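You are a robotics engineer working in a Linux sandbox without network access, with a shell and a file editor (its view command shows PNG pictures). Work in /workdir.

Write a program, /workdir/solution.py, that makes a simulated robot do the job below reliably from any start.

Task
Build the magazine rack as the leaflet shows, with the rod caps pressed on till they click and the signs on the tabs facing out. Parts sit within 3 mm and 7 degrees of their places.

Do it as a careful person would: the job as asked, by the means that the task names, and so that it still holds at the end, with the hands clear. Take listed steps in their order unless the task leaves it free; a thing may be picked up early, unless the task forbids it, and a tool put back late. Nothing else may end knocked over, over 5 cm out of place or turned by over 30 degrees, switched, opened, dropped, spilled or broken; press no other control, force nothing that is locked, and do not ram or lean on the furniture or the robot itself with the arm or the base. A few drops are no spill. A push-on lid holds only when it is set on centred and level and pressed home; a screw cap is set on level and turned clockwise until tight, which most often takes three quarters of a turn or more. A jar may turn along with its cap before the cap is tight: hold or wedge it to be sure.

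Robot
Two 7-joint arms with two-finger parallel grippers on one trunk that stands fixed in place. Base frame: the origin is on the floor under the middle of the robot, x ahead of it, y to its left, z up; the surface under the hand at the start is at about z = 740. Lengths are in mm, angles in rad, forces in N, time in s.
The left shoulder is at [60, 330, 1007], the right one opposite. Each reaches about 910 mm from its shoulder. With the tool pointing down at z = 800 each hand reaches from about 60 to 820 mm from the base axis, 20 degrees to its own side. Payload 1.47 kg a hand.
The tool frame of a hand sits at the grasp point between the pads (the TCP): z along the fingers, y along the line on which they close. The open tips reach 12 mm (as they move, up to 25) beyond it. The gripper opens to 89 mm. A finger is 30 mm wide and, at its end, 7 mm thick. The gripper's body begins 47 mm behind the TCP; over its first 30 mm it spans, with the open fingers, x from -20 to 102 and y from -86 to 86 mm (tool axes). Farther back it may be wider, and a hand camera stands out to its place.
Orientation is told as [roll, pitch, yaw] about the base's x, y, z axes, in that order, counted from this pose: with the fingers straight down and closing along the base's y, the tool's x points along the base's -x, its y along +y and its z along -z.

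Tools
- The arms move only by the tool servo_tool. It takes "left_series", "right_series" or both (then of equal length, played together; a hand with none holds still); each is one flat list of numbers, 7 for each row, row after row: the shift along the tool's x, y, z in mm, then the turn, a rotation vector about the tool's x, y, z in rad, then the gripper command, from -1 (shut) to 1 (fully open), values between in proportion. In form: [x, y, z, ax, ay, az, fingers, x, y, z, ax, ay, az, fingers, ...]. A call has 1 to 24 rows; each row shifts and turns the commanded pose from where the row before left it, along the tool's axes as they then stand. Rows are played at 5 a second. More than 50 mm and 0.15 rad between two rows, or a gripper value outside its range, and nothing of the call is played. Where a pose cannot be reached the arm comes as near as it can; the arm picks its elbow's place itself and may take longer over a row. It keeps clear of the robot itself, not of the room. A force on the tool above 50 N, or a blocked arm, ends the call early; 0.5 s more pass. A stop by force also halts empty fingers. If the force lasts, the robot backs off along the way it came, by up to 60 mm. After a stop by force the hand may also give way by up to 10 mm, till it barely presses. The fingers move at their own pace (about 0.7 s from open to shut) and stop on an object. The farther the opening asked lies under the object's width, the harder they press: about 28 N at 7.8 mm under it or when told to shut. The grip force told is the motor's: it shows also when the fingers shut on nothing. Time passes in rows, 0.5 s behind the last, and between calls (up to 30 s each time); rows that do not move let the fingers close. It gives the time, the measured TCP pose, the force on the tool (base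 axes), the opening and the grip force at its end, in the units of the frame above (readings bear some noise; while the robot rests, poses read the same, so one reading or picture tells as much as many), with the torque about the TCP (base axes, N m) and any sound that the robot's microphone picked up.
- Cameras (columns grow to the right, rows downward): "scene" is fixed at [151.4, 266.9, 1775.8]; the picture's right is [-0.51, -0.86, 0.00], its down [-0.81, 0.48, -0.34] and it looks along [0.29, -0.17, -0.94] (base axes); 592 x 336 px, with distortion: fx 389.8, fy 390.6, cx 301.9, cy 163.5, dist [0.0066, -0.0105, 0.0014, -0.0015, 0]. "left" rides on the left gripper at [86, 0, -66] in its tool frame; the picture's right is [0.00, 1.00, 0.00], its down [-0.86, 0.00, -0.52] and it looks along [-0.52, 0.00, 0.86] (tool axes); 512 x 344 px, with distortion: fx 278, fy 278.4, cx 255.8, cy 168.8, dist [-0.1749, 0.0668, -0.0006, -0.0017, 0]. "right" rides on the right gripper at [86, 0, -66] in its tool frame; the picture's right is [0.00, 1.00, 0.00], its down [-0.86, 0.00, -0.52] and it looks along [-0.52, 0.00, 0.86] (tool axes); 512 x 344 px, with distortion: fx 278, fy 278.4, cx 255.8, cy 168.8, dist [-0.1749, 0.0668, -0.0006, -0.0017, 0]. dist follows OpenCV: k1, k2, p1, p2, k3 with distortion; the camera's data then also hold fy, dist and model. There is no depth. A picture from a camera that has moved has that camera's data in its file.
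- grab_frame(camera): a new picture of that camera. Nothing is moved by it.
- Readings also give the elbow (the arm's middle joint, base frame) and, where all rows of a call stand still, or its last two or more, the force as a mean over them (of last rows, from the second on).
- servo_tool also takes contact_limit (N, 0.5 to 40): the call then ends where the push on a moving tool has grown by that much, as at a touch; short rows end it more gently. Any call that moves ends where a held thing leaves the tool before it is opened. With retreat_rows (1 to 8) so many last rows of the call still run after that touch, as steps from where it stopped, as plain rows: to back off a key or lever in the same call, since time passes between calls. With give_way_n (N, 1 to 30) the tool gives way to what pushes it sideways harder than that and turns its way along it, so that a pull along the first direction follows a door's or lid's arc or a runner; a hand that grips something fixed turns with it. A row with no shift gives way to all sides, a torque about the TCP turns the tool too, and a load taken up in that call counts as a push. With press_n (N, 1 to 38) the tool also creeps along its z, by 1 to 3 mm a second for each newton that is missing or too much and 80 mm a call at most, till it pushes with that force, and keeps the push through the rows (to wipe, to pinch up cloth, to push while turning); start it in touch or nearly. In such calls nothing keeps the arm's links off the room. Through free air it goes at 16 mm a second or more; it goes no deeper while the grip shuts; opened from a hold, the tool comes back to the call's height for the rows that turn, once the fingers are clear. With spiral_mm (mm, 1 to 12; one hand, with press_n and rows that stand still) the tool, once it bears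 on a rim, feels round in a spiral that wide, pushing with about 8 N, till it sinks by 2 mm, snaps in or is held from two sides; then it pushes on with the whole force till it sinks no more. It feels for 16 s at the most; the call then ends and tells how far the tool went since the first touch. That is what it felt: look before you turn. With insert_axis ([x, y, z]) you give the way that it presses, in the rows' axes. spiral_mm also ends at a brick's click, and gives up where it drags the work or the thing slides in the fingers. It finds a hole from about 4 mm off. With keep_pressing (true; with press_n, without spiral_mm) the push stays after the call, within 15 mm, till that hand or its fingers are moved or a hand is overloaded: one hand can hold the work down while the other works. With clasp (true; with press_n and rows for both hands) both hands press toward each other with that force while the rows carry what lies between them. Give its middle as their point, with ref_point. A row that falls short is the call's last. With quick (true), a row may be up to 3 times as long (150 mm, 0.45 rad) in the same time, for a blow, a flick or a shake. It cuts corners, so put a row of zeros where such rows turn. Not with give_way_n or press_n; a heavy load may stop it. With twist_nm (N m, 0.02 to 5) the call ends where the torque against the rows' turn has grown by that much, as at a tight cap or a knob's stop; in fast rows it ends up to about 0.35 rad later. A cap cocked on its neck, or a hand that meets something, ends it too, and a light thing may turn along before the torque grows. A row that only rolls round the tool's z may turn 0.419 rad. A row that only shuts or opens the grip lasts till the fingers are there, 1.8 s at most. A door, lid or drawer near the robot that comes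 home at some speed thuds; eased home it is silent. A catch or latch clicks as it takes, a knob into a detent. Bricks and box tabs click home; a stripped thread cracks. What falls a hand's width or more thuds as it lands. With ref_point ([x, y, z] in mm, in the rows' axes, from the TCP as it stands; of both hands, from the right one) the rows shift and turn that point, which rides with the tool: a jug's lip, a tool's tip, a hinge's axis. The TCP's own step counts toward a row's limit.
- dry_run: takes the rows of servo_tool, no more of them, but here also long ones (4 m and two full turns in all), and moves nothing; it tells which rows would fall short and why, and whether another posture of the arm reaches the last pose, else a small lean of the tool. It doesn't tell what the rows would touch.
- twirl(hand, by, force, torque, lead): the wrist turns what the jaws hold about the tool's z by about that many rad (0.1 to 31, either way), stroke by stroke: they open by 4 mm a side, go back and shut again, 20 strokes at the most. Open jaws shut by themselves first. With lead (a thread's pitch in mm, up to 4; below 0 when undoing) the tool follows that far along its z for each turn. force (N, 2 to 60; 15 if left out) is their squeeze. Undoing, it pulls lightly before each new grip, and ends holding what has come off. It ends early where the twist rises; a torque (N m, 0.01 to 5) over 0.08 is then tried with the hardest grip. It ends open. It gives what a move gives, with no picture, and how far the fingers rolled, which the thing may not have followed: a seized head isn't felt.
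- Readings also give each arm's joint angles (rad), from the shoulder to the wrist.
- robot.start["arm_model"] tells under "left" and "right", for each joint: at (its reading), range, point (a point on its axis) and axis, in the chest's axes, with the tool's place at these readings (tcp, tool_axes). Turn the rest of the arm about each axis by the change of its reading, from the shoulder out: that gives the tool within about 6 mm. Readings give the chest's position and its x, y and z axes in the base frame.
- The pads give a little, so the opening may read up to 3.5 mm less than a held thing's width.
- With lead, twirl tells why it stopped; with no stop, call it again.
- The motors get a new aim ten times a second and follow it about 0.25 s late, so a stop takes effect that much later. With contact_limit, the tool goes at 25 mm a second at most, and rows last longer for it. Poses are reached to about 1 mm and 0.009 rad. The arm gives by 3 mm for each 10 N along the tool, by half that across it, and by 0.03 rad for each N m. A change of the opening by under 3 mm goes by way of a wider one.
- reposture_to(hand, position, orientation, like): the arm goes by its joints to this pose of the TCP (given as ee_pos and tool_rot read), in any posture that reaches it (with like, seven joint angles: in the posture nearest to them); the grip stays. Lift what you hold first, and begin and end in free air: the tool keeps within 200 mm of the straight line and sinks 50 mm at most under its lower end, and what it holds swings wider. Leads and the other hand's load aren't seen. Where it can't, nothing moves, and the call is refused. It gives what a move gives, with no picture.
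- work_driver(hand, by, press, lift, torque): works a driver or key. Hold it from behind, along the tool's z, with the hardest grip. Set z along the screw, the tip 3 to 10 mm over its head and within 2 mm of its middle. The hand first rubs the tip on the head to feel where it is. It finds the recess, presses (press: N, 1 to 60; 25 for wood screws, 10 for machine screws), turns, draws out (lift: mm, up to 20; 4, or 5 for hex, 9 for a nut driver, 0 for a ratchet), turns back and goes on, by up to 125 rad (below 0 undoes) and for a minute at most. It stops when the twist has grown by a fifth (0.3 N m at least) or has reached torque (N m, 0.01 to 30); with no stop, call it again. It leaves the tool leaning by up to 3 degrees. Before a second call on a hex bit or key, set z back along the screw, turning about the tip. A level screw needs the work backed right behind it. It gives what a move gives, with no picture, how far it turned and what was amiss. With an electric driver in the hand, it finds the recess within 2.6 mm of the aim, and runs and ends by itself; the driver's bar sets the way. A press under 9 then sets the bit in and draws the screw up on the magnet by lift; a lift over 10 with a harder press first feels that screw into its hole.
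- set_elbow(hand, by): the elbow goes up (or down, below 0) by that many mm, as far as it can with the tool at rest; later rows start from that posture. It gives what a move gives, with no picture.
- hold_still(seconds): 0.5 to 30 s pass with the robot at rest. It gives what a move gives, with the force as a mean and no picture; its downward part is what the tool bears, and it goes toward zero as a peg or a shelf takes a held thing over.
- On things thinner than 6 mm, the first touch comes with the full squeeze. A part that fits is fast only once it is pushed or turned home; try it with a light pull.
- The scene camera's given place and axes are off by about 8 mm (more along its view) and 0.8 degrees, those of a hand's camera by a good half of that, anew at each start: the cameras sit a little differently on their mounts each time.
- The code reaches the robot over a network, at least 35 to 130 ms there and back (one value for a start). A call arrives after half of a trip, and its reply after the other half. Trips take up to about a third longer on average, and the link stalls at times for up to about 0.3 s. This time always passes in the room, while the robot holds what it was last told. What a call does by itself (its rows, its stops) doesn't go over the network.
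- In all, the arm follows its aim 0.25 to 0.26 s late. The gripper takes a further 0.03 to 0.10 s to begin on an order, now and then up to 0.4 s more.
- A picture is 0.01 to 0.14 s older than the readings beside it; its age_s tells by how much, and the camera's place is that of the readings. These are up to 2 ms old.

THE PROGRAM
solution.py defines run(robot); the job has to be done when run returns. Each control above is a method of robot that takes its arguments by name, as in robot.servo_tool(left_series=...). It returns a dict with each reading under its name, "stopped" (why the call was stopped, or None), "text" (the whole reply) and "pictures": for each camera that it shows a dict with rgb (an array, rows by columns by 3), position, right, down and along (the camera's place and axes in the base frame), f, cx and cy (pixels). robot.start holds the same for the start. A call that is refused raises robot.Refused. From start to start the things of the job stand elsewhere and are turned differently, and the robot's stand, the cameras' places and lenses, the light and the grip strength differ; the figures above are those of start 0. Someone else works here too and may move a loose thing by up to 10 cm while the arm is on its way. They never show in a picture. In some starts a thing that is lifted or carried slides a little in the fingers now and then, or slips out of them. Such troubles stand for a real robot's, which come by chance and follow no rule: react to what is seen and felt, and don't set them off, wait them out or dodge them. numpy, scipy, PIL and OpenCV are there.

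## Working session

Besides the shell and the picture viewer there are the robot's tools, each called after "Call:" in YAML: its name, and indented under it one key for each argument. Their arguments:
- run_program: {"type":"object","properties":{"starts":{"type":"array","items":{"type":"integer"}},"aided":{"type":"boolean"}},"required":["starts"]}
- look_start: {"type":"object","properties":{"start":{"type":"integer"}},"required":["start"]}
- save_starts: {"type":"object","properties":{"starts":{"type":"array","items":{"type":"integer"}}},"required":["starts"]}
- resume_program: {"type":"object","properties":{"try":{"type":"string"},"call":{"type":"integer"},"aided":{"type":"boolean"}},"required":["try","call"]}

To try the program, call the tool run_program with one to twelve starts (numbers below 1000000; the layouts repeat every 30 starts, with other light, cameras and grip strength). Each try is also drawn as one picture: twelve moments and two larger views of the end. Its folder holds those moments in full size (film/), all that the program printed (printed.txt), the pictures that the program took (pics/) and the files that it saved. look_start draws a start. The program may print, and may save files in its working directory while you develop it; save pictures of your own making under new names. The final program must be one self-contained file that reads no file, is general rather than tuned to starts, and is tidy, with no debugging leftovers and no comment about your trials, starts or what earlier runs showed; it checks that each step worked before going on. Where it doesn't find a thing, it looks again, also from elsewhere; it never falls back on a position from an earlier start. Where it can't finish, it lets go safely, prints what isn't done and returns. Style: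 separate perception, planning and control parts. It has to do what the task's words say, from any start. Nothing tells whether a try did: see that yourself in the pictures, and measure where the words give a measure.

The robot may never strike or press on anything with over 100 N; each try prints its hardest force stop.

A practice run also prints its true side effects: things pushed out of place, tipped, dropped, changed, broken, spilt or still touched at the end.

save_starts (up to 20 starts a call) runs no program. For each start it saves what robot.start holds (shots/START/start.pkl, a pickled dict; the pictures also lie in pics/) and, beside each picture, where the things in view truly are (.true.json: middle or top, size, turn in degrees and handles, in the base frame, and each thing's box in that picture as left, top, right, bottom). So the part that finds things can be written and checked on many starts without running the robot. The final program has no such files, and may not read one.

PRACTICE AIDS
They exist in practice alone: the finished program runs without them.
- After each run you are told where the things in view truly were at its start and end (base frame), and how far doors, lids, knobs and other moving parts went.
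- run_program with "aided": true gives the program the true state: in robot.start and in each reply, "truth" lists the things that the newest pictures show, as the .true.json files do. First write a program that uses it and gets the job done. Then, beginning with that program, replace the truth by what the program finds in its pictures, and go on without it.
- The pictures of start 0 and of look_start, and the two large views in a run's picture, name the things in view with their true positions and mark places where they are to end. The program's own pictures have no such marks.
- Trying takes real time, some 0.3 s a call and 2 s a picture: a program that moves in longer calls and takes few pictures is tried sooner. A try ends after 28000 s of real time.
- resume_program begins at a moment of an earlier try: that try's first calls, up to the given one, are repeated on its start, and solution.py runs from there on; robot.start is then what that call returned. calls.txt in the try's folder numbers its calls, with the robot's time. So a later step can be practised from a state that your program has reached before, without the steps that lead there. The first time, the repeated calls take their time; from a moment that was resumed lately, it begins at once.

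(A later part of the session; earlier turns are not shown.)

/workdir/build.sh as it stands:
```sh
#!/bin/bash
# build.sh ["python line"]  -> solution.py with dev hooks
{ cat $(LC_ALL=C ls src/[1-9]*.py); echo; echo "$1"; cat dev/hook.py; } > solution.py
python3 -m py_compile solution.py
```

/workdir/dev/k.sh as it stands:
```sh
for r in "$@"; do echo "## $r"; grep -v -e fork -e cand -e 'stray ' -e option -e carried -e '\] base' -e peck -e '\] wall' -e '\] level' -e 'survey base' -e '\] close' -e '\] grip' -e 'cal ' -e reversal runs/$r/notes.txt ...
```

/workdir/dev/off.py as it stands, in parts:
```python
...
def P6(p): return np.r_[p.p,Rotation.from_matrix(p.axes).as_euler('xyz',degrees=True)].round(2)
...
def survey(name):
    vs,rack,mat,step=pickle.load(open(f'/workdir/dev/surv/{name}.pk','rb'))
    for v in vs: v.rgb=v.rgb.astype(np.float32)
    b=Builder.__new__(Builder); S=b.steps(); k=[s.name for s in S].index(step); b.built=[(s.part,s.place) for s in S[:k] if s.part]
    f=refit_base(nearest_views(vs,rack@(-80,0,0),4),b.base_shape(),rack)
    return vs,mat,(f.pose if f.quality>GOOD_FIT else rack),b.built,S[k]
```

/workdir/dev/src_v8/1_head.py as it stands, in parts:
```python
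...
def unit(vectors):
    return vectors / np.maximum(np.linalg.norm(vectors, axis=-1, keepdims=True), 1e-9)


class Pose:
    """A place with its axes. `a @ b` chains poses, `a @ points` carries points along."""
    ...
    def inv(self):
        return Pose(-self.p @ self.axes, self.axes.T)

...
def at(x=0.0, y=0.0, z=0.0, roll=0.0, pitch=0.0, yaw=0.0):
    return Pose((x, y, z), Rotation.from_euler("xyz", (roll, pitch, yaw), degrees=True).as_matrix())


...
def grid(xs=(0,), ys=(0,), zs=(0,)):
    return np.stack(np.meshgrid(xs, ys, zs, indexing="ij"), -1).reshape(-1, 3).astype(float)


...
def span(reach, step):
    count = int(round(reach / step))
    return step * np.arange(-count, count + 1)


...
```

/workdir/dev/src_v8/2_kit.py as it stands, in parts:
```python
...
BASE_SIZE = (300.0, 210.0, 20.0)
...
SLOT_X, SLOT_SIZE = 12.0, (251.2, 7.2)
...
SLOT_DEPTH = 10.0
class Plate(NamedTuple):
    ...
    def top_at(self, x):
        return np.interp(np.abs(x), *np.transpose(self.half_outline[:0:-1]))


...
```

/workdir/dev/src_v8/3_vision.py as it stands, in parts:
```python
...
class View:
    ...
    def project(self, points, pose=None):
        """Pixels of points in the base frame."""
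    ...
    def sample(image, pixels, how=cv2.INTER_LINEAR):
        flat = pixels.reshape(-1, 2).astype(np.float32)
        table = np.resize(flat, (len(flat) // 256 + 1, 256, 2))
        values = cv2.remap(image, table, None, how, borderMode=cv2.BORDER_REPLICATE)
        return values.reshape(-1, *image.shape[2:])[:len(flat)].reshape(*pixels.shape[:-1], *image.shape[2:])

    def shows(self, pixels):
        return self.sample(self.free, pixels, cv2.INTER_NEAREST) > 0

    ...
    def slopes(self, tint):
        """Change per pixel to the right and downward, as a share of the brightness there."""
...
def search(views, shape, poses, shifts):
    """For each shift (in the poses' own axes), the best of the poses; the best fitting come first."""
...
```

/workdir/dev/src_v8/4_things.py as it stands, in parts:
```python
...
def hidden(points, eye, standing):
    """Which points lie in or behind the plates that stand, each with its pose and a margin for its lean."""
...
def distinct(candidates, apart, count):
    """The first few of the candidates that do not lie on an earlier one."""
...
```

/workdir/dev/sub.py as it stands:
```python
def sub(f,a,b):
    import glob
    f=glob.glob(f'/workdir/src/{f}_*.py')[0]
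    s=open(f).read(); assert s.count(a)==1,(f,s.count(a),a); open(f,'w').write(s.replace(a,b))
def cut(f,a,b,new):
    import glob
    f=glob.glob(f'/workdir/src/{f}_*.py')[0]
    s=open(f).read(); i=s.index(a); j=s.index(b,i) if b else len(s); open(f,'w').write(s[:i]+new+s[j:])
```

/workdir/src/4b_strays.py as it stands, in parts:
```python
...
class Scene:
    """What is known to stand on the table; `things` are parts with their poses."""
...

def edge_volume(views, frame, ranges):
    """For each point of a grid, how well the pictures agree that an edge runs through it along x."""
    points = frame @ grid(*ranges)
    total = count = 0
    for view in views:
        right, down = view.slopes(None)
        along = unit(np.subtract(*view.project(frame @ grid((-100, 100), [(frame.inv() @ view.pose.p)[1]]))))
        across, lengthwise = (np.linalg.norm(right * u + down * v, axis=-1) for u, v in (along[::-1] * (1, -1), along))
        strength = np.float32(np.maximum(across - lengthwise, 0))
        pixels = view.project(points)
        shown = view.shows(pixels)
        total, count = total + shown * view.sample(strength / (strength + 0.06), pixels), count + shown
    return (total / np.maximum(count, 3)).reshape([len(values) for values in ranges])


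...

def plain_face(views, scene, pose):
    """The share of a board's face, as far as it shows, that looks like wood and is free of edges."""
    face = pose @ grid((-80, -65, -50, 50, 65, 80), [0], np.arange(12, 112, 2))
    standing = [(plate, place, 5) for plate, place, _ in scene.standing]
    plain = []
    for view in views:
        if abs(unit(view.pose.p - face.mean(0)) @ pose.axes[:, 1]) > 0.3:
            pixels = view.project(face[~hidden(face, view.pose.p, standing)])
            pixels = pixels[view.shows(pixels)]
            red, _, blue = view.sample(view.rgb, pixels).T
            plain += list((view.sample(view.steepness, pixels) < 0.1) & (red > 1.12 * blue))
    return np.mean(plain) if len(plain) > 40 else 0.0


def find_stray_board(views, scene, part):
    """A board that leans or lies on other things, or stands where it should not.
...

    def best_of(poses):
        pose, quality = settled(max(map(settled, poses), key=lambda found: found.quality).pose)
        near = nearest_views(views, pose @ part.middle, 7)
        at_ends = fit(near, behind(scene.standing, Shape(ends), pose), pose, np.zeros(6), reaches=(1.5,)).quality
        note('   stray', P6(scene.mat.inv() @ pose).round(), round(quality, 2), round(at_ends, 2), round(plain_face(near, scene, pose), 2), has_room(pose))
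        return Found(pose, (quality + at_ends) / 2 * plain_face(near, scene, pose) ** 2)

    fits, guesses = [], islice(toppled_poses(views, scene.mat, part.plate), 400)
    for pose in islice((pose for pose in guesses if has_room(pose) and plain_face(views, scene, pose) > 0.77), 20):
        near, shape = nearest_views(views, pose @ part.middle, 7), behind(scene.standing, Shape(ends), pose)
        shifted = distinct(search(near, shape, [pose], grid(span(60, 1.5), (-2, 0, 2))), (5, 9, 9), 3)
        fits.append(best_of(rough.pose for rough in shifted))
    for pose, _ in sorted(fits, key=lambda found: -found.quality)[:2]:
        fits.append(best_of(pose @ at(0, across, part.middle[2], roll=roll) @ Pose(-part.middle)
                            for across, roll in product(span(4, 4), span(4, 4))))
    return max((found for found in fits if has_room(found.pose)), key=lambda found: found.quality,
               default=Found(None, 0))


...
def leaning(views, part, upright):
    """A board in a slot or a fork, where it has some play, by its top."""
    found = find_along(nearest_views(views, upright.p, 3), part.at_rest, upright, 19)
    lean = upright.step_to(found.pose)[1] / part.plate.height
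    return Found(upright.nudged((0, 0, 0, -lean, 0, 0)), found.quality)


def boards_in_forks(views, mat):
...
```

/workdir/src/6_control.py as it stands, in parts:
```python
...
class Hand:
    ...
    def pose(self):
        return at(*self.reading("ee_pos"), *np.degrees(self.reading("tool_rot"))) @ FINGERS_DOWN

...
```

View /tmp/a.png

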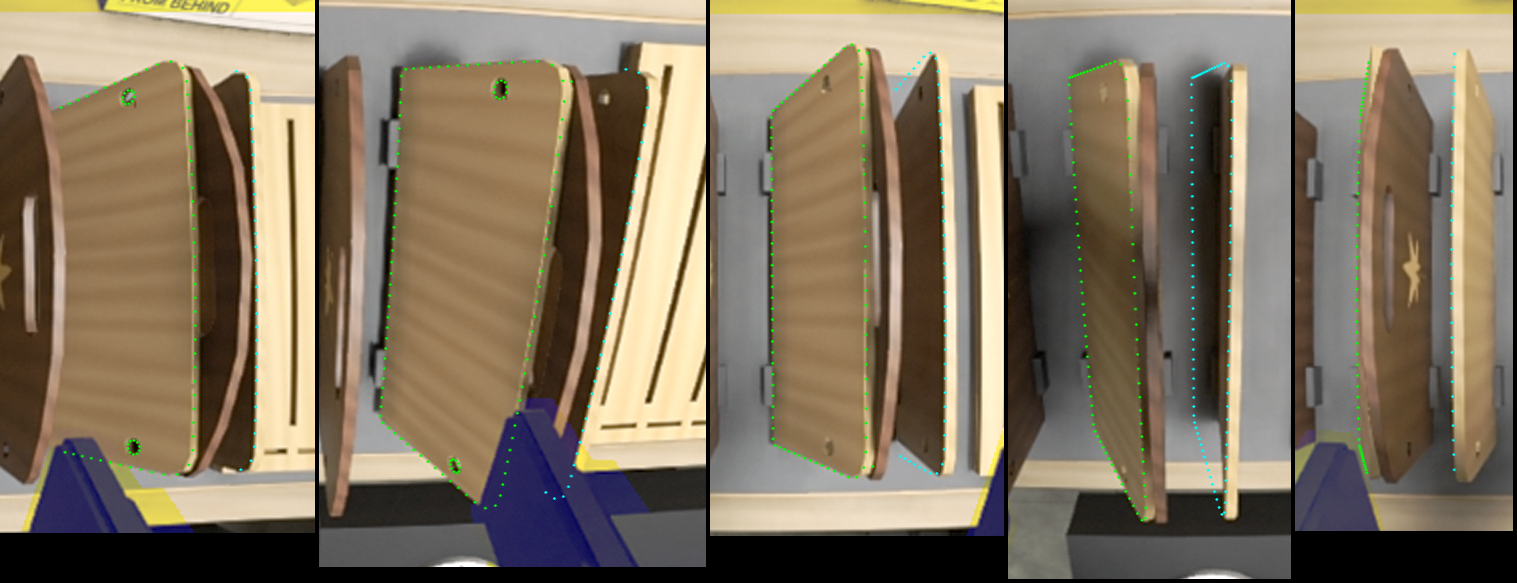

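```bash
cd /workdir; cat > /tmp/e.py <<'E'
exec(open('dev/sub.py').read())
cut('4b','def edge_volume(','def plain_face','''def edge_volume(views, scene, xs, ys, zs):
    """For each point of a grid, how well the pictures that show it agree that an edge runs through it along x."""
    frame = scene.mat
    points, section = frame @ grid(xs, ys, zs), frame @ grid([0], ys, zs)
    total = count = 0
    for view in views:
        right, down = view.slopes(None)
        along = unit(np.subtract(*view.project(frame @ grid((-100, 100), [(frame.inv() @ view.pose.p)[1]]))))
        across, lengthwise = (np.linalg.norm(right * u + down * v, axis=-1) for u, v in (along[::-1] * (1, -1), along))
        strength = np.float32(np.maximum(across - lengthwise, 0))
        pixels = view.project(points)
        shown = view.shows(pixels) & np.tile(~hidden(section, view.pose.p, scene.standing), len(xs))
        total, count = total + shown * view.sample(strength / (strength + 0.06), pixels), count + shown
    return (total / np.maximum(count, 3)).reshape(len(xs), len(ys), len(zs))


def toppled_poses(views, scene, plate):
    """Poses of a board across the table for which its upper and lower rim lie on edges; the best come first."""
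    cell, margin = 2.0, 95
    xs, ys, zs = span(90, 15), span(650, cell), np.arange(-50, 250, cell)
    volume = np.float32(ndimage.maximum_filter(edge_volume(views, scene, xs, ys, zs), (1, 3, 3)))
    rims = np.array([(x, 0, z) for x in xs for z in (0, plate.top_at(x))])
    weights = np.tile((1, 2), len(xs))
    rolls, places = span(98, 2), np.arange(len(ys) - 2 * margin)
    turns = list(product(span(5, 2.5), span(19.5, 1.5)))
    scores, poses = [], []
    for roll in rolls:
        heights = 24 if abs(roll) > 70 else 14
        sums = np.zeros((len(turns), len(places), heights), np.float32)
        for total, (pitch, yaw) in zip(sums, turns):
            cells = np.round(at(0, 0, 0, roll, pitch, yaw) @ rims / cell).astype(int) + (0, margin, 25)
            for k, (_, y, z) in enumerate(cells):
                total += weights[k] * volume[k // 2, y:y + len(places), z:z + heights]
        turn, height = np.divmod(sums.transpose(1, 0, 2).reshape(len(places), -1).argmax(1), heights)
        scores.append(sums[turn, places, height])
        poses.append([(SLOT_X / 2, ys[margin + k], cell * height[k], roll, *turns[turn[k]]) for k in places])
    scores = np.array(scores)
    peaks = np.argwhere(scores == ndimage.maximum_filter(scores, (3, 5)))
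    return (scene.mat @ at(*poses[roll][place]) for roll, place in peaks[np.argsort(-scores[tuple(peaks.T)])])


''')
sub('4b','toppled_poses(views, scene.mat, part.plate)','toppled_poses(views, scene, part.plate)')
sub('4b','(quality + at_ends) / 2 * plain','np.sqrt(quality * at_ends) * plain')
cut('4b','    for pose, _ in sorted(fits, key=lambda found: -found.quality)[:2]:','    return max((found for','''    for pose, _ in sorted(fits, key=lambda found: -found.quality)[:2]:
        fits.append(best_of(pose @ at(0, across, part.middle[2] + along, roll=roll) @ Pose(-part.middle)
                            for across, along, roll in [*grid(span(4, 4), [0], span(4, 4)), (0, -6, 0), (0, 6, 0)]))
''')
E
python3 /tmp/e.py; cat > dev/tb.py <<'E'
# first stray board only: rank of the winner among the proposals and its scores
exec(open('/workdir/dev/off.py').read())
from multiprocessing import Pool
def one(name):
    global note
    out=[]; note=lambda *a: out.append(a) if a[0]=='   stray' else 0
    vs,mat,rack,built,step=survey(name); t=time.time()
    seen=[(p,leaning(vs,p,rack@pl).pose) for p,pl in built]+list(boards_in_forks(vs,mat))
    if sum(p is step.part for p,_ in seen)>=step.part.count: return name+' -'
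    f=find_stray_board(vs,Scene(mat,rack,seen),step.part)
    if not f.pose: return name+' none'
    P=P6(mat.inv()@f.pose); hits=[k for k,o in enumerate(out) if np.abs(o[1]-P).max()<2.5]
    other=max([np.sqrt(o[2]*o[3])*o[4]**2 for o in out if o[5] and np.abs(o[1]-P).max()>12],default=0)
    return f'{name} {P.round().astype(int).tolist()} q{f.quality:.2f} {np.array(out[hits[-1]][2:5])} rank {hits[0]} other {other:.2f} {time.time()-t:.0f}s'
names=[os.path.basename(f)[:-3] for n in sys.argv[1:] for f in sorted(glob.glob(f'dev/surv/{n}.pk'))]
for t in Pool(2).imap(one,names,1): print(t,flush=True)
E
(python3 -W ignore dev/tb.py 044_start43_83 044_start43_156 044_start43_263 '031*' 032_start0_160 032_start0_78 032_start2_174 032_start2_222 032_start2_266 032_start2_78 '032_start3*' 032_start6_135 032_start6_172 032_start6_280 032_start6_71 033_start4_102 035_start29_231 035_start29_286 035_start29_374 035_start29_439 035_start29_729 035_start4_192 035_start4_85 035_start5_165 035_start5_261 035_start5_320 035_start5_434 '036_start41*' 036_start43_83 036_start43_267 036_start43_368 036_start43_497 > /tmp/tb.txt 2>&1 &) ; ./build.sh "import warnings; warnings.filterwarnings('ignore','Gimbal'); FROM=('036_start43',42,'divider 1',1); ONLY=('base','divider 1')"; echo ok
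```

```text
ok
```

Call:
resume_program:
  try: "036_start43"
  call: 42

```text
start 43: the program ran to its end; ended at 382 s after 180 calls; force stops 0; side effects: none; picture: runs/046_start43/film.png
truly, at the start (base frame, mm): end board middle [415.0, 467.0, 829.0], turned -90.0 degrees; divider middle [415.0, 515.0, 811.0], turned -90.0 degrees; divider middle [415.0, 419.0, 811.0], turned -90.0 degrees; divider middle [415.0, 323.0, 811.0], turned -90.0 degrees; end board middle [415.0, 371.0, 829.0], turned -90.0 degrees; tie rod middle [466.0, -105.0, 767.0], turned 0.0 degrees; tie rod middle [536.0, -105.0, 767.0], turned 0.0 degrees; season tab middle [305.0, -131.0, 769.0], turned -90.0 degrees; season tab middle [305.0, -5.0, 769.0], turned -90.0 degrees; season tab middle [305.0, -194.0, 769.0], turned -90.0 degrees; season tab middle [305.0, -68.0, 769.0], turned -90.0 degrees; rod cap middle [390.0, -59.0, 760.0], turned -90.0 degrees; rod cap middle [390.0, -139.0, 760.0], turned -90.0 degrees; rack base middle [415.0, 160.0, 759.0], turned -90.0 degrees; rack project board middle [415.0, 160.0, 754.0], turned -90.0 degrees; rack leaflet middle [732.0, 131.0, 873.0], turned -94.0 degrees
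truly, at the end (base frame, mm): end board middle [415.0, 467.0, 829.0], turned -90.0 degrees; divider middle [415.0, 515.0, 811.0], turned -90.0 degrees; divider middle [427.0, 202.0, 821.0], turned -90.0 degrees; divider middle [415.0, 323.0, 811.0], turned -90.0 degrees; end board middle [415.0, 367.0, 829.0], turned -90.0 degrees; tie rod middle [465.0, -105.0, 767.0], turned 0.0 degrees; tie rod middle [535.0, -105.0, 767.0], turned 0.0 degrees; season tab middle [305.0, -131.0, 769.0], turned -90.0 degrees; season tab middle [305.0, -5.0, 769.0], turned -90.0 degrees; season tab middle [305.0, -194.0, 769.0], turned -90.0 degrees; season tab middle [305.0, -68.0, 769.0], turned -90.0 degrees; rod cap middle [390.0, -59.0, 760.0], turned -90.0 degrees; rod cap middle [390.0, -139.0, 760.0], turned -90.0 degrees; rack base middle [415.0, 160.0, 759.0], turned -90.0 degrees; rack project board middle [415.0, 160.0, 754.0], turned -90.0 degrees; rack leaflet middle [732.0, 131.0, 873.0], turned -94.0 degrees
Looking again, since resumed.
The rack is built.
```

```bash
cd /workdir; dev/k.sh 046_start43; sleep 330; cat /tmp/tb.txt
```

```text
## 046_start43
[42] ===== divider 1
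[42] Looking again, since resumed
[83] strays [('divider', [1.66, 260.02, 14.38, 24.11, 0.08, 0.1])]
[104] beyond 20
[106] shove left [144. 244.  91.   0.  -0. -90.] [-49.  -0.   0.]
[115] shoved False [-0.41  3.48 -4.31 -0.57 -0.11  0.13] [6.0, -0.4, 1.5]
[155] strays [('divider', [-31.84, 259.9, 14.23, 24.07, -0.05, -0.07])]
[157] pick left grasp [-112.    0.  130.    0.    0.  180.] open 26 scoop 12 axis [ 0.    0.21 -0.98] at [-144.  210.  134.]
[165] pick in False [-0.77  0.38 -0.82  0.02 -0.14  0.01] [0.6, 0.4, 0.6]
[168] pick shut 8.7 [-0.6, 2.9, 1.1]
[169] pick lifted 30 False 6.1 [0.5, -0.5, -1.5] [0.01, 0.12, 0.01]
[171] handover left 0 [-131.23    0.     67.9     0.    -65.      0.  ] [ 400.    -14.65 1168.08    0.    -32.5   -90.  ] [ 400.    -64.97 1124.88   -0.    -32.5    90.  ]
[175] held [-20.02   0.26 -20.16  -0.24  10.2    0.05] 0.88
[181] taken False [ 1.51 -0.43 -0.99  0.03  0.03  0.16] 5.9 [1.0, -0.2, -0.2] [-0.02, 0.06, -0.01]
[186] handover right 0 [  0.    0.  132.5   0.    0.  180. ] [ 400.25 -113.41 1124.86    0.09  -32.49   89.83] [ 399.75   33.78 1108.84   -0.02  -32.49  -89.96]
[190] held [-0.01 -0.52  0.13  0.24 -0.3  -0.23] 0.93
[196] taken False [-1.53 -0.25 -0.98 -0.12 -0.13 -0.15] 5.9 [-0.9, -0.7, -0.1] [-0.01, -0.03, -0.02]
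[204] held [-0.55  0.23  1.14 -0.5   0.27 -0.05] 0.88
[215] seated [-0.67 -0.26 -9.73 -0.11  0.01 -0.03] [-0.4, -0.1, 1.2] [-0.02, -0.13, 0.0]
044_start43_83 [2, 260, 15, 24, 0, 0] q0.91 [0.88 0.94 1.  ] rank 0 other 0.49 29s
044_start43_156 [1, 260, 14, 24, 0, 0] q0.91 [0.88 0.94 1.  ] rank 0 other 0.39 26s
044_start43_263 [1, 260, 15, 24, 0, 0] q0.84 [0.81 0.87 1.  ] rank 0 other 0.32 42s
031_start0_50 [12, 38, 21, -81, 0, 0] q0.91 [0.87 0.95 1.  ] rank 1 other 0.60 34s
031_start10_157 [13, 73, 19, 0, 0, 0] q0.78 [0.69 0.88 1.  ] rank 19 other 0.29 31s
031_start1_74 [12, 0, 10, 4, 0, 0] q0.77 [0.77 0.8  0.99] rank 20 other 0.31 31s
031_start2_158 [12, 86, 19, 22, 0, 0] q0.86 [0.84 0.89 1.  ] rank 0 other 0.32 25s
031_start3_126 [10, -91, 37, 91, 4, 2] q0.72 [0.7  0.76 0.99] rank 1 other 0.32 27s
031_start4_43 -
031_start6_74 [6, 247, 10, -7, 0, 0] q0.44 [0.63 0.46 0.91] rank 20 other 0.38 21s
031_start7_72 [12, 84, 10, 0, 0, 0] q0.78 [0.84 0.81 0.97] rank 8 other 0.38 26s
032_start0_160 [12, -1, 20, -22, 0, 0] q0.82 [0.74 0.84 1.  ] rank 0 other 0.22 45s
032_start0_78 [17, 42, 15, 0, -2, 0] q0.80 [0.83 0.83 0.98] rank 3 other 0.33 42s
032_start2_174 [8, 171, 18, -20, 0, 0] q0.90 [0.87 0.92 1.  ] rank 0 other 0.30 26s
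032_start2_222 [12, 152, 18, -26, 0, 0] q0.90 [0.88 0.92 1.  ] rank 7 other 0.30 21s
032_start2_266 [22, 141, 2, -30, 0, 0] q0.88 [0.88 0.88 1.  ] rank 7 other 0.41 22s
032_start2_78 [12, 42, 10, -4, 0, 0] q0.78 [0.85 0.9  0.94] rank 7 other 0.27 24s
032_start3_126 [0, 167, 18, 81, 0, 0] q0.94 [0.96 0.94 1.  ] rank 14 other 0.62 22s
032_start3_164 [22, 172, 19, 87, 0, 1] q0.97 [0.97 0.97 1.  ] rank 1 other 0.66 22s
032_start3_260 [16, -43, 15, 0, -2, 0] q0.87 [0.9  0.84 1.  ] rank 9 other 0.23 25s
032_start3_78 [12, 42, 10, 0, 0, 0] q0.82 [0.88 0.91 0.96] rank 5 other 0.28 26s
032_start6_135 [-3, 146, 11, -18, 5, -17] q0.90 [0.88 0.92 1.  ] rank 4 other 0.30 20s
032_start6_172 [5, 174, 11, -7, -5, -10] q0.92 [0.91 0.93 1.  ] rank 0 other 0.27 21s
032_start6_280 [17, -43, 19, -21, -1, 0] q0.80 [0.79 0.81 1.  ] rank 0 other 0.26 22s
032_start6_71 [3, 163, 14, -24, 0, 0] q0.94 [0.94 0.94 1.  ] rank 4 other 0.35 21s
033_start4_102 [12, -24, 23, 90, 0, 0] q0.80 [0.83 0.77 1.  ] rank 5 other 0.51 24s
035_start29_231 [1, 185, 0, 0, 0, 0] q0.80 [0.78 0.93 0.97] rank 0 other 0.22 25s
035_start29_286 [0, 233, 0, 0, 0, 0] q0.85 [0.83 0.94 0.98] rank 0 other 0.26 25s
035_start29_374 [5, 305, 19, 90, 0, 0] q0.87 [0.9  0.84 1.  ] rank 1 other 0.39 22s
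035_start29_439 [5, 391, 20, 91, 0, 0] q0.81 [0.84 0.77 1.  ] rank 1 other 0.37 23s
035_start29_729 [25, 349, 19, 91, 0, -1] q0.85 [0.87 0.83 1.  ] rank 1 other 0.39 23s
035_start4_192 [5, 228, 2, -40, 0, 0] q0.56 [0.83 0.94 0.8 ] rank 0 other 0.25 21s
035_start4_85 [12, 38, 22, -82, 0, 0] q0.85 [0.82 0.87 1.  ] rank 0 other 0.56 19s
035_start5_165 [11, 1, 10, 0, 0, 0] q0.76 [0.82 0.75 0.99] rank 11 other 0.26 21s
035_start5_261 [16, -42, 15, 0, -2, 0] q0.88 [0.91 0.85 1.  ] rank 4 other 0.23 18s
035_start5_320 [24, -54, 33, 90, 4, -6] q0.92 [0.94 0.91 1.  ] rank 0 other 0.64 23s
035_start5_434 [7, 159, 17, -68, 0, 0] q0.81 [0.83 0.79 1.  ] rank 0 other 0.28 24s
036_start41_175 [9, 101, 21, 28, 0, 0] q0.89 [0.89 0.89 1.  ] rank 0 other 0.27 23s
036_start41_261 [7, 201, 15, 81, 0, 0] q0.88 [0.88 0.88 1.  ] rank 1 other 0.41 21s
036_start41_317 [28, 201, 15, 81, 0, 0] q0.81 [0.86 0.76 1.  ] rank 1 other 0.40 20s
036_start43_83 [2, 260, 15, 24, 0, 0] q0.89 [0.88 0.89 1.  ] rank 4 other 0.40 23s
036_start43_267 [3, 262, 15, 24, 0, -1] q0.87 [0.81 0.92 1.  ] rank 4 other 0.45 22s
036_start43_368 [-2, 272, 10, 23, -4, -9] q0.84 [0.9  0.79 1.  ] rank 0 other 0.48 20s
036_start43_497 [14, 33, 20, 0, 0, 0] q0.89 [0.87 0.92 1.  ] rank 5 other 0.43 18s
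```

```bash
cd /workdir; cat > /tmp/e.py <<'E'
exec(open('dev/sub.py').read())
sub('4b','''                total += weights[k] * volume[k // 2, y:y + len(places), z:z + heights]
''','''                total += weights[k] * volume[k // 2, y:y + len(places), z:z + heights]
        sums[turns.index((0, 0))] *= 1.1               # a board mostly falls square
''')
sub('4b','> 0.77), 20)','> 0.77), 24)')
E
python3 /tmp/e.py; python3 -W ignore dev/tb.py 031_start10_157 031_start1_74 031_start7_72 032_start3_126 035_start5_165 032_start6_135 032_start6_172 035_start5_320 032_start0_78 035_start5_261;  ./build.sh "import warnings; warnings.filterwarnings('ignore','Gimbal'); ONLY=('base','divider','end board'); DROP=dict(parts=('divider','end board'),p=0.35,rows=(3,34),seed=5)"
```

```text
031_start10_157 [13, 73, 20, 0, 0, 0] q0.78 [0.66 0.79 1.  ] rank 24 other 0.32 23s
031_start1_74 [12, 0, 10, 4, 0, 0] q0.77 [0.77 0.8  0.99] rank 24 other 0.39 23s
031_start7_72 [12, 84, 10, 0, 0, 0] q0.78 [0.84 0.81 0.97] rank 9 other 0.39 20s
032_start3_126 [0, 167, 18, 81, 0, 0] q0.94 [0.96 0.94 1.  ] rank 14 other 0.62 23s
035_start5_165 [11, 1, 10, 0, 0, 0] q0.76 [0.82 0.75 0.99] rank 11 other 0.26 22s
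032_start6_135 [-3, 146, 11, -18, 5, -17] q0.90 [0.88 0.92 1.  ] rank 5 other 0.30 20s
032_start6_172 [5, 174, 11, -7, -5, -10] q0.92 [0.91 0.93 1.  ] rank 1 other 0.31 23s
035_start5_320 [24, -54, 33, 90, 4, -6] q0.92 [0.94 0.91 1.  ] rank 2 other 0.64 26s
032_start0_78 [17, 42, 15, 0, -2, 0] q0.80 [0.83 0.83 0.98] rank 3 other 0.22 25s
035_start5_261 [16, -42, 15, 0, -2, 0] q0.88 [0.91 0.85 1.  ] rank 8 other 0.25 25s
```

```bash
cd /workdir; cat > /tmp/e.py <<'E'
exec(open('dev/sub.py').read())
sub('4b','''        sums[turns.index((0, 0))] *= 1.1               # a board mostly falls square
''','')
sub('4b','''def plain_face(''','''def upright_poses(views, scene, part):
    """Poses of a standing board for which its top lies on edges; the best come first."""
    shifts = grid([SLOT_X / 2], np.arange(-150, 400), (0, SLOT_DEPTH, BASE_SIZE[2]))
    return [found.pose for found in distinct(search(views, part.at_rest, [scene.mat], shifts), (9, 10, 30), 7)]


def plain_face(''')
sub('4b','''    fits, guesses = [], islice(toppled_poses(views, scene, part.plate), 400)
''','''    fits, guesses = [], chain(upright_poses(views, scene, part), islice(toppled_poses(views, scene, part.plate), 400))
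''')
E
python3 /tmp/e.py; python3 -W ignore dev/tb.py 031_start10_157 031_start1_74 031_start7_72 032_start3_126 035_start5_165 032_start3_260;  ./build.sh "import warnings; warnings.filterwarnings('ignore','Gimbal'); ONLY=('base','divider','end board'); DROP=dict(parts=('divider','end board'),p=0.35,rows=(3,34),seed=5)"
```

```text
031_start10_157 [13, 73, 20, 0, 0, 0] q0.78 [0.69 0.88 1.  ] rank 0 other 0.30 22s
031_start1_74 [12, 0, 10, 4, 0, 0] q0.77 [0.77 0.8  0.99] rank 24 other 0.31 23s
031_start7_72 [12, 84, 10, 0, 0, 0] q0.78 [0.84 0.81 0.97] rank 0 other 0.38 22s
032_start3_126 [0, 167, 18, 81, 0, 0] q0.94 [0.96 0.94 1.  ] rank 14 other 0.62 22s
035_start5_165 [11, 1, 10, 0, 0, 0] q0.76 [0.82 0.75 0.99] rank 0 other 0.26 24s
032_start3_260 [16, -43, 15, 0, -2, 0] q0.87 [0.9  0.84 1.  ] rank 0 other 0.23 24s
```

Call:
run_program:
  starts: [0,1,3,4,10,20]

```text
start 0: the program ran to its end; ended at 625 s after 407 calls; force stops 0; side effects: none; picture: runs/047_start0/film.png
truly, at the start (base frame, mm): end board middle [465.0, 467.0, 829.0], turned -90.0 degrees; divider middle [465.0, 515.0, 811.0], turned -90.0 degrees; divider middle [465.0, 419.0, 811.0], turned -90.0 degrees; divider middle [465.0, 323.0, 811.0], turned -90.0 degrees; end board middle [465.0, 371.0, 829.0], turned -90.0 degrees; tie rod middle [515.0, -105.0, 767.0], turned 0.0 degrees; tie rod middle [585.0, -105.0, 767.0], turned 0.0 degrees; season tab middle [355.0, -131.0, 769.0], turned -90.0 degrees; season tab middle [355.0, -5.0, 769.0], turned -90.0 degrees; season tab middle [355.0, -194.0, 769.0], turned -90.0 degrees; season tab middle [355.0, -68.0, 769.0], turned -90.0 degrees; rod cap middle [440.0, -59.0, 760.0], turned -90.0 degrees; rod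 cap middle [440.0, -139.0, 760.0], turned -90.0 degrees; rack base middle [465.0, 160.0, 759.0], turned -90.0 degrees; rack project board middle [465.0, 160.0, 754.0], turned -90.0 degrees; rack leaflet middle [815.0, 245.0, 873.0], turned -100.0 degrees
truly, at the end (base frame, mm): end board middle [477.0, 244.0, 839.0], turned -90.0 degrees; divider middle [476.0, 118.0, 821.0], turned -90.0 degrees; divider middle [476.0, 202.0, 821.0], turned -90.0 degrees; divider middle [476.0, 160.0, 821.0], turned -90.0 degrees; end board middle [476.0, 76.0, 839.0], turned -90.0 degrees; tie rod middle [515.0, -105.0, 767.0], turned 0.0 degrees; tie rod middle [585.0, -105.0, 767.0], turned 0.0 degrees; season tab middle [355.0, -131.0, 769.0], turned -90.0 degrees; season tab middle [355.0, -5.0, 769.0], turned -90.0 degrees; season tab middle [355.0, -194.0, 769.0], turned -90.0 degrees; season tab middle [355.0, -68.0, 769.0], turned -90.0 degrees; rod cap middle [440.0, -59.0, 760.0], turned -90.0 degrees; rod cap middle [440.0, -139.0, 760.0], turned -90.0 degrees; rack base middle [465.0, 160.0, 759.0], turned -90.0 degrees; rack project board middle [465.0, 160.0, 754.0], turned -90.0 degrees; rack leaflet middle [815.0, 245.0, 873.0], turned -100.0 degrees
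Looking again, since the divider has left the fingers.
Looking again, since the end board has left the fingers.
Looking again, since the end board has left the fingers.
The rack is built.

start 1: the program ran to its end; ended at 250 s after 165 calls; force stops 0; side effects: none; picture: runs/047_start1/film.png
truly, at the start (base frame, mm): end board middle [415.0, 517.0, 829.0], turned -90.0 degrees; divider middle [415.0, 565.0, 811.0], turned -90.0 degrees; divider middle [415.0, 469.0, 811.0], turned -90.0 degrees; divider middle [415.0, 373.0, 811.0], turned -90.0 degrees; end board middle [415.0, 421.0, 829.0], turned -90.0 degrees; tie rod middle [465.0, -55.0, 767.0], turned 0.0 degrees; tie rod middle [535.0, -55.0, 767.0], turned 0.0 degrees; season tab middle [305.0, -81.0, 769.0], turned -90.0 degrees; season tab middle [305.0, 45.0, 769.0], turned -90.0 degrees; season tab middle [305.0, -144.0, 769.0], turned -90.0 degrees; season tab middle [305.0, -18.0, 769.0], turned -90.0 degrees; rod cap middle [390.0, -9.0, 760.0], turned -90.0 degrees; rod cap middle [390.0, -89.0, 760.0], turned -90.0 degrees; rack base middle [415.0, 210.0, 759.0], turned -90.0 degrees; rack leaflet middle [762.0, 327.0, 873.0], turned -101.0 degrees; rack project board middle [415.0, 210.0, 754.0], turned -90.0 degrees
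truly, at the end (base frame, mm): end board middle [426.0, 294.0, 839.0], turned -90.0 degrees; divider middle [426.0, 168.0, 821.0], turned -90.0 degrees; divider middle [426.0, 252.0, 821.0], turned -90.0 degrees; divider middle [426.0, 210.0, 821.0], turned -90.0 degrees; end board middle [426.0, 126.0, 839.0], turned -90.0 degrees; tie rod middle [465.0, -55.0, 767.0], turned 0.0 degrees; tie rod middle [535.0, -55.0, 767.0], turned 0.0 degrees; season tab middle [305.0, -81.0, 769.0], turned -90.0 degrees; season tab middle [305.0, 45.0, 769.0], turned -90.0 degrees; season tab middle [305.0, -144.0, 769.0], turned -90.0 degrees; season tab middle [305.0, -18.0, 769.0], turned -90.0 degrees; rod cap middle [390.0, -9.0, 760.0], turned -90.0 degrees; rod cap middle [390.0, -89.0, 760.0], turned -90.0 degrees; rack base middle [415.0, 210.0, 759.0], turned -90.0 degrees; rack project board middle [415.0, 210.0, 754.0], turned -90.0 degrees; rack leaflet middle [762.0, 327.0, 873.0], turned -101.0 degrees
The rack is built.

start 3: the program ran to its end; ended at 384 s after 245 calls; force stops 0; side effects: none; picture: runs/047_start3/film.png
truly, at the start (base frame, mm): end board middle [465.0, 367.0, 829.0], turned -90.0 degrees; divider middle [465.0, 415.0, 811.0], turned -90.0 degrees; divider middle [465.0, 319.0, 811.0], turned -90.0 degrees; divider middle [465.0, 223.0, 811.0], turned -90.0 degrees; end board middle [465.0, 271.0, 829.0], turned -90.0 degrees; tie rod middle [516.0, -205.0, 767.0], turned 0.0 degrees; tie rod middle [586.0, -205.0, 767.0], turned 0.0 degrees; season tab middle [355.0, -231.0, 769.0], turned -90.0 degrees; season tab middle [355.0, -105.0, 769.0], turned -90.0 degrees; season tab middle [355.0, -294.0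, 769.0], turned -90.0 degrees; season tab middle [355.0, -168.0, 769.0], turned -90.0 degrees; rod cap middle [440.0, -159.0, 760.0], turned -90.0 degrees; rod cap middle [440.0, -239.0, 760.0], turned -90.0 degrees; rack base middle [465.0, 60.0, 759.0], turned -90.0 degrees; rack project board middle [465.0, 60.0, 754.0], turned -90.0 degrees; rack leaflet middle [784.0, 187.0, 873.0], turned -93.0 degrees
truly, at the end (base frame, mm): end board middle [477.0, 144.0, 839.0], turned -90.0 degrees; divider middle [476.0, 18.0, 821.0], turned -90.0 degrees; divider middle [476.0, 102.0, 821.0], turned -90.0 degrees; divider middle [476.0, 60.0, 821.0], turned -90.0 degrees; end board middle [476.0, -24.0, 839.0], turned -90.0 degrees; tie rod middle [515.0, -205.0, 767.0], turned 0.0 degrees; tie rod middle [585.0, -205.0, 767.0], turned 0.0 degrees; season tab middle [355.0, -231.0, 769.0], turned -90.0 degrees; season tab middle [355.0, -105.0, 769.0], turned -90.0 degrees; season tab middle [355.0, -294.0, 769.0], turned -90.0 degrees; season tab middle [355.0, -168.0, 769.0], turned -90.0 degrees; rod cap middle [440.0, -239.0, 760.0], turned -90.0 degrees; rack base middle [465.0, 60.0, 759.0], turned -90.0 degrees; rack project board middle [465.0, 60.0, 754.0], turned -90.0 degrees; rack leaflet middle [784.0, 187.0, 873.0], turned -93.0 degrees
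Looking again, since the end board has left the fingers.
The rack is built.

start 4: the program ran to its end; ended at 556 s after 333 calls; force stops 0; side effects: none; picture: runs/047_start4/film.png
truly, at the start (base frame, mm): end board middle [465.0, 317.0, 829.0], turned -90.0 degrees; divider middle [465.0, 365.0, 811.0], turned -90.0 degrees; divider middle [465.0, 269.0, 811.0], turned -90.0 degrees; divider middle [465.0, 173.0, 811.0], turned -90.0 degrees; end board middle [465.0, 221.0, 829.0], turned -90.0 degrees; tie rod middle [516.0, -255.0, 767.0], turned 0.0 degrees; tie rod middle [586.0, -255.0, 767.0], turned 0.0 degrees; season tab middle [355.0, -281.0, 769.0], turned -90.0 degrees; season tab middle [355.0, -155.0, 769.0], turned -90.0 degrees; season tab middle [355.0, -344.0, 769.0], turned -90.0 degrees; season tab middle [355.0, -218.0, 769.0], turned -90.0 degrees; rod cap middle [440.0, -209.0, 760.0], turned -90.0 degrees; rod cap middle [440.0, -289.0, 760.0], turned -90.0 degrees; rack base middle [465.0, 10.0, 759.0], turned -90.0 degrees; rack project board middle [465.0, 10.0, 754.0], turned -90.0 degrees
truly, at the end (base frame, mm): end board middle [465.0, 322.0, 829.0], turned -90.0 degrees; divider middle [426.0, 275.0, 797.0], turned -90.0 degrees; divider middle [477.0, 51.0, 821.0], turned -90.0 degrees; divider middle [465.0, 177.0, 812.0], turned -90.0 degrees; end board middle [465.0, 221.0, 829.0], turned -90.0 degrees; tie rod middle [516.0, -255.0, 767.0], turned 0.0 degrees; tie rod middle [586.0, -255.0, 767.0], turned 0.0 degrees; season tab middle [355.0, -281.0, 769.0], turned -90.0 degrees; season tab middle [355.0, -155.0, 769.0], turned -90.0 degrees; season tab middle [355.0, -344.0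, 769.0], turned -90.0 degrees; season tab middle [355.0, -218.0, 769.0], turned -90.0 degrees; rod cap middle [440.0, -209.0, 760.0], turned -90.0 degrees; rod cap middle [440.0, -289.0, 760.0], turned -90.0 degrees
Looking again, since the divider has left the fingers.
Looking again, since the divider has left the fingers.
Stopped at: divider 2, since the divider is nowhere to be seen.
Not done: divider 2, divider 3, end board 1, end board 2

start 10: the program ran to its end; ended at 1068 s after 620 calls; force stops 0; side effects: none; picture: runs/047_start10/film.png
truly, at the start (base frame, mm): end board middle [515.0, 367.0, 829.0], turned -90.0 degrees; divider middle [515.0, 415.0, 811.0], turned -90.0 degrees; divider middle [515.0, 319.0, 811.0], turned -90.0 degrees; divider middle [515.0, 223.0, 811.0], turned -90.0 degrees; end board middle [515.0, 271.0, 829.0], turned -90.0 degrees; tie rod middle [566.0, -205.0, 767.0], turned 0.0 degrees; tie rod middle [636.0, -205.0, 767.0], turned 0.0 degrees; season tab middle [405.0, -231.0, 769.0], turned -90.0 degrees; season tab middle [405.0, -105.0, 769.0], turned -90.0 degrees; season tab middle [405.0, -294.0, 769.0], turned -90.0 degrees; season tab middle [405.0, -168.0, 769.0], turned -90.0 degrees; rod cap middle [490.0, -159.0, 760.0], turned -90.0 degrees; rod cap middle [490.0, -239.0, 760.0], turned -90.0 degrees; rack base middle [515.0, 60.0, 759.0], turned -90.0 degrees; rack project board middle [515.0, 60.0, 754.0], turned -90.0 degrees
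truly, at the end (base frame, mm): end board middle [527.0, -23.0, 839.0], turned -90.0 degrees; divider middle [527.0, 60.0, 821.0], turned -90.0 degrees; divider middle [527.0, 102.0, 821.0], turned -90.0 degrees; divider middle [527.0, 18.0, 821.0], turned -90.0 degrees; end board middle [526.0, 144.0, 839.0], turned -90.0 degrees; tie rod middle [565.0, -205.0, 767.0], turned 0.0 degrees; tie rod middle [635.0, -205.0, 767.0], turned 0.0 degrees; season tab middle [405.0, -231.0, 769.0], turned -90.0 degrees; season tab middle [405.0, -112.0, 769.0], turned -90.0 degrees; season tab middle [405.0, -294.0, 769.0], turned -90.0 degrees; season tab middle [405.0, -168.0, 769.0], turned -90.0 degrees; rod cap middle [490.0, -159.0, 760.0], turned -90.0 degrees; rod cap middle [490.0, -239.0, 760.0], turned -90.0 degrees; rack base middle [515.0, 60.0, 759.0], turned -90.0 degrees; rack project board middle [515.0, 60.0, 754.0], turned -90.0 degrees; rack leaflet middle [857.0, 25.0, 873.0], turned -89.0 degrees
Looking again, since the divider has left the fingers.
Looking again, since the divider has left the fingers.
Looking again, since the divider has left the fingers.
Looking again, since the end board has left the fingers.
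The rack is built.

start 20: the program ran to its end; ended at 823 s after 479 calls; force stops 0; side effects: none; picture: runs/047_start20/film.png
truly, at the start (base frame, mm): end board middle [515.0, 467.0, 829.0], turned -90.0 degrees; divider middle [515.0, 515.0, 811.0], turned -90.0 degrees; divider middle [515.0, 419.0, 811.0], turned -90.0 degrees; divider middle [515.0, 323.0, 811.0], turned -90.0 degrees; end board middle [515.0, 371.0, 829.0], turned -90.0 degrees; tie rod middle [566.0, -105.0, 767.0], turned 0.0 degrees; tie rod middle [636.0, -105.0, 767.0], turned 0.0 degrees; season tab middle [405.0, -131.0, 769.0], turned -90.0 degrees; season tab middle [405.0, -5.0, 769.0], turned -90.0 degrees; season tab middle [405.0, -194.0, 769.0], turned -90.0 degrees; season tab middle [405.0, -68.0, 769.0], turned -90.0 degrees; rod cap middle [490.0, -59.0, 760.0], turned -90.0 degrees; rod cap middle [490.0, -139.0, 760.0], turned -90.0 degrees; rack base middle [515.0, 160.0, 759.0], turned -90.0 degrees; rack project board middle [515.0, 160.0, 754.0], turned -90.0 degrees
truly, at the end (base frame, mm): end board middle [585.0, 286.0, 771.0], turned 90.0 degrees; divider middle [527.0, 160.0, 821.0], turned -90.0 degrees; divider middle [527.0, 200.0, 822.0], turned -90.0 degrees; divider middle [527.0, 119.0, 821.0], turned -90.0 degrees; end board middle [515.0, 375.0, 829.0], turned -90.0 degrees; tie rod middle [566.0, -105.0, 767.0], turned 0.0 degrees; tie rod middle [635.0, -105.0, 767.0], turned 0.0 degrees; season tab middle [405.0, -131.0, 769.0], turned -90.0 degrees; season tab middle [407.0, -15.0, 769.0], turned -90.0 degrees; season tab middle [405.0, -194.0, 769.0], turned -90.0 degrees; season tab middle [405.0, -68.0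, 769.0], turned -90.0 degrees; rod cap middle [490.0, -59.0, 760.0], turned -90.0 degrees; rod cap middle [490.0, -139.0, 760.0], turned -90.0 degrees
Looking again, since the divider has left the fingers.
Looking again, since the divider has left the fingers.
Looking again, since the end board has left the fingers.
Stopped at: end board 1, since the end board is nowhere to be seen.
Not done: end board 1, end board 2
```

```bash
cd /workdir; W=170 dev/k.sh 047_start4 047_start20 047_start10 047_start0 047_start3 | grep -v -e 'seated' -e '=====' -e 'held' -e 'Looking' -e 'taken False' -e 'pick in False' -e handover
```

```text
## 047_start4
[43] DROP divider [477.56  51.06 873.62   0.11  -0.14  -0.09]
[85] strays [('divider', [12.13, 38.0, 22.08, -81.46, 0.03, 0.01])]
[87] pick right grasp [-130.    0.   85. -180.   90.    0.] open 40 scoop 38 axis [ 0.79  0.09 -0.61] at [-111.  121.   45.]
[98] pick shut 19.6 [-1.3, -0.1, 1.8]
[103] hoisted 19.5 6.3 [0.3, 0.2, 0.6] [-0.02, -0.22, 0.06]
[104] pick lifted 30 False 6.3 [-0.3, 0.5, -1.5] [0.03, 0.13, -0.03]
[196] strays [('divider', [3.16, 229.48, 1.93, -38.67, 0.06, 0.05])]
[207] beyond 11
[209] shove left [152. 283.  84.  25.   0.  90.] [-49.  -0.   0.]
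[218] shoved False [-0.37 -1.13 -1.05  0.31  0.21 -0.19] [0.8, 0.1, 0.5]
[257]    lacking [('divider', 1)]
[257] strays []
[294]    lacking [('divider', 1)]
[294] strays []
[331]    lacking [('divider', 1)]
[331] strays []
[331] Stopped at: divider 2, since the divider is nowhere to be seen.
## 047_start20
[40] DROP divider [524.76 273.4  923.5   -0.    -0.     0.09]
[82] strays [('divider', [10.57, 112.95, -0.13, 0.03, 0.12, 0.11])]
[84] pick left grasp [  0.   0. 130.   0.   0. 180.] open 22 scoop 0 axis [-0.  0. -1.] at [ 11. 113. 130.]
[95] pick shut 6.1 [1.0, -0.5, -0.5]
[96] pick lifted 30 False 6.1 [0.2, 0.4, -1.0] [0.0, -0.02, 0.02]
[151] afresh [ 0.45 -0.    0.56  0.    0.11  0.  ] 6.1
[177] DROP divider [527.04 118.7  819.41   0.     0.     0.09]
[219] strays [('divider', [11.59, -46.61, 32.67, 89.86, 4.56, 2.82])]
[225] pick right grasp [-130.    0.   85.    0.  -90.    0.] open 40 scoop 38 axis [ 0.74  0.04 -0.68] at [-106. -137.   53.]
[236] pick shut 19.9 [-0.8, 0.2, 2.1]
[241] hoisted 19.5 6.2 [-0.8, -0.6, 0.9] [-0.03, -0.14, -0.01]
[242] pick lifted 30 False 6.2 [0.6, 0.1, -1.6] [-0.03, 0.17, -0.01]
[269] afresh [-1.6   0.   -0.04 -0.   -0.    0.  ] 6.0
[300] DROP end board [527.59 215.83 919.5    0.11  -0.06  -0.09]
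[342]    lacking [('end board', 1)]
[342] strays []
[379] strays [('end board', [14.15, 46.1, 26.82, -93.56, 0.43, 0.74])]
[381] pick right grasp [-136.    0.   85. -180.   90.    0.] open 43 scoop 50 axis [ 0.64 -0.04 -0.77] at [-110.  130.   38.]
[392] pick shut 20.4 [-1.8, 0.1, 1.8]
[397] hoisted 12.2 6.0 [-0.1, -0.7, 0.5] [-0.01, -0.05, -0.02]
[440]    lacking [('end board', 1)]
[440] strays []
[477]    lacking [('end board', 1)]
[477] strays []
[477] Stopped at: end board 1, since the end board is nowhere to be seen.
## 047_start10
[81] strays [('divider', [0.03, 260.02, 14.52, 23.98, -0.0, 0.03])]
[83] pick right grasp [-131.    0.   32.    0.  -40.    0.] open 22 scoop 0 axis [ 0.64  0.31 -0.7 ] at [-131.  247.   44.]
[95] pick shut 5.9 [0.0, 3.1, 0.9]
[96] pick lifted 30 False 5.9 [0.0, -0.4, -1.4] [0.03, 0.14, -0.03]
[120] turned too far
[236] strays []
[273] afresh [-1.93  0.   -0.44  0.    0.24  0.  ] 6.0
[316] strays [('divider', [12.35, -74.6, 22.85, 89.1, -0.09, 3.72])]
[325] pick right grasp [-130.    0.   45.    0.  -90.    0.] open 21 scoop 25 axis [ 0.91  0.05 -0.42] at [-112. -128.   30.]
[334] pick in True [ -0.48  -0.16 -10.36  -0.01   0.15   0.15] [-0.6, 0.7, 0.8]
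[337] pick shut 9.3 [-0.2, 0.3, 0.4]
[342] hoisted 13.3 5.9 [-0.6, -0.1, -0.8] [0.06, 0.0, 0.0]
[346] pick lifted 30 False 6.2 [-0.1, -0.4, -0.7] [0.05, 0.06, 0.03]
[373] afresh [-1.33  0.    0.35  0.    0.01  0.  ] 6.3
[417] DROP end board [521.76 258.   925.43   0.17   0.01   0.09]
[460] strays [('end board', [5.6, 194.28, -0.43, -4.24, 0.06, 0.63])]
[461] beyond 0
[463] shove left [-136.  190.  121.   -0.    0.   91.] [49.  1.  0.]
[472] shoved False [ 0.26  0.88  0.63  0.11 -0.11 -0.09] [-1.3, -0.7, 0.7]
[510] strays [('end board', [49.52, 197.63, -0.25, 0.08, 0.15, 0.49])]
[512] pick left grasp [112.   0. 137.   0.   0. 180.] open 22 scoop 0 axis [-0.  0. -1.] at [162. 198. 137.]
[523] pick shut 6.4 [0.5, -0.1, -0.2]
[524] pick lifted 30 False 6.4 [-0.3, 0.3, -1.7] [0.02, -0.15, 0.02]
[530] turned too far
## 047_start0
[97] DROP divider [480.27 159.84 784.6    0.11  -2.29  -0.21]
[139] strays [('divider', [15.01, -0.03, 15.16, -0.05, -2.31, 0.03])]
[141] pick left grasp [  0.   0. 130.   0.   0. 180.] open 22 scoop 0 axis [ 0.04 -0.   -1.  ] at [ 10.   0. 146.]
[152] pick shut 5.9 [-0.1, 0.1, 0.1]
[153] pick lifted 30 False 5.9 [-0.2, 0.4, -1.0] [0.03, 0.01, 0.03]
[223] DROP end board [480.46  76.12 775.03  -0.06  -2.32  -0.09]
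[265] strays [('end board', [11.94, -84.56, 18.95, -4.31, 0.01, 0.02])]
[267] pick left grasp [  0.   0. 166.   0.   0. 180.] open 22 scoop 0 axis [ 0.   -0.08 -1.  ] at [ 12. -72. 184.]
[278] pick shut 5.9 [0.3, -0.6, 0.0]
[279] pick lifted 30 False 5.9 [0.7, 0.2, -1.5] [0.04, -0.01, -0.02]
[290] afresh [-0.39  0.    0.02 -0.   -0.02  0.  ] 5.8
[321] DROP end board [476.9  244.3  873.56  -0.    -0.05  -0.02]
[364] strays [('end board', [12.41, 84.45, 10.29, 4.14, 0.01, 0.02])]
[366] pick left grasp [  0.   0. 166.   0.   0. 180.] open 22 scoop 0 axis [-0.    0.07 -1.  ] at [ 12.  73. 175.]
[377] pick shut 6.3 [0.0, 0.2, -0.1]
[378] pick lifted 30 False 6.3 [-0.2, -0.4, -1.9] [-0.05, -0.01, -0.03]
## 047_start3
[128] DROP end board [481.32 -23.35 783.99  -0.    -2.59   0.38]
[170] strays [('end board', [16.17, -83.5, 15.16, 0.11, -2.23, 0.02])]
[172] pick left grasp [  0.   0. 166.   0.   0. 180.] open 22 scoop 0 axis [ 0.04  0.   -1.  ] at [ 10. -84. 181.]
[183] pick shut 5.8 [0.0, 0.8, -0.2]
[184] pick lifted 30 False 5.8 [0.6, -0.9, -0.9] [0.0, -0.02, -0.01]
```

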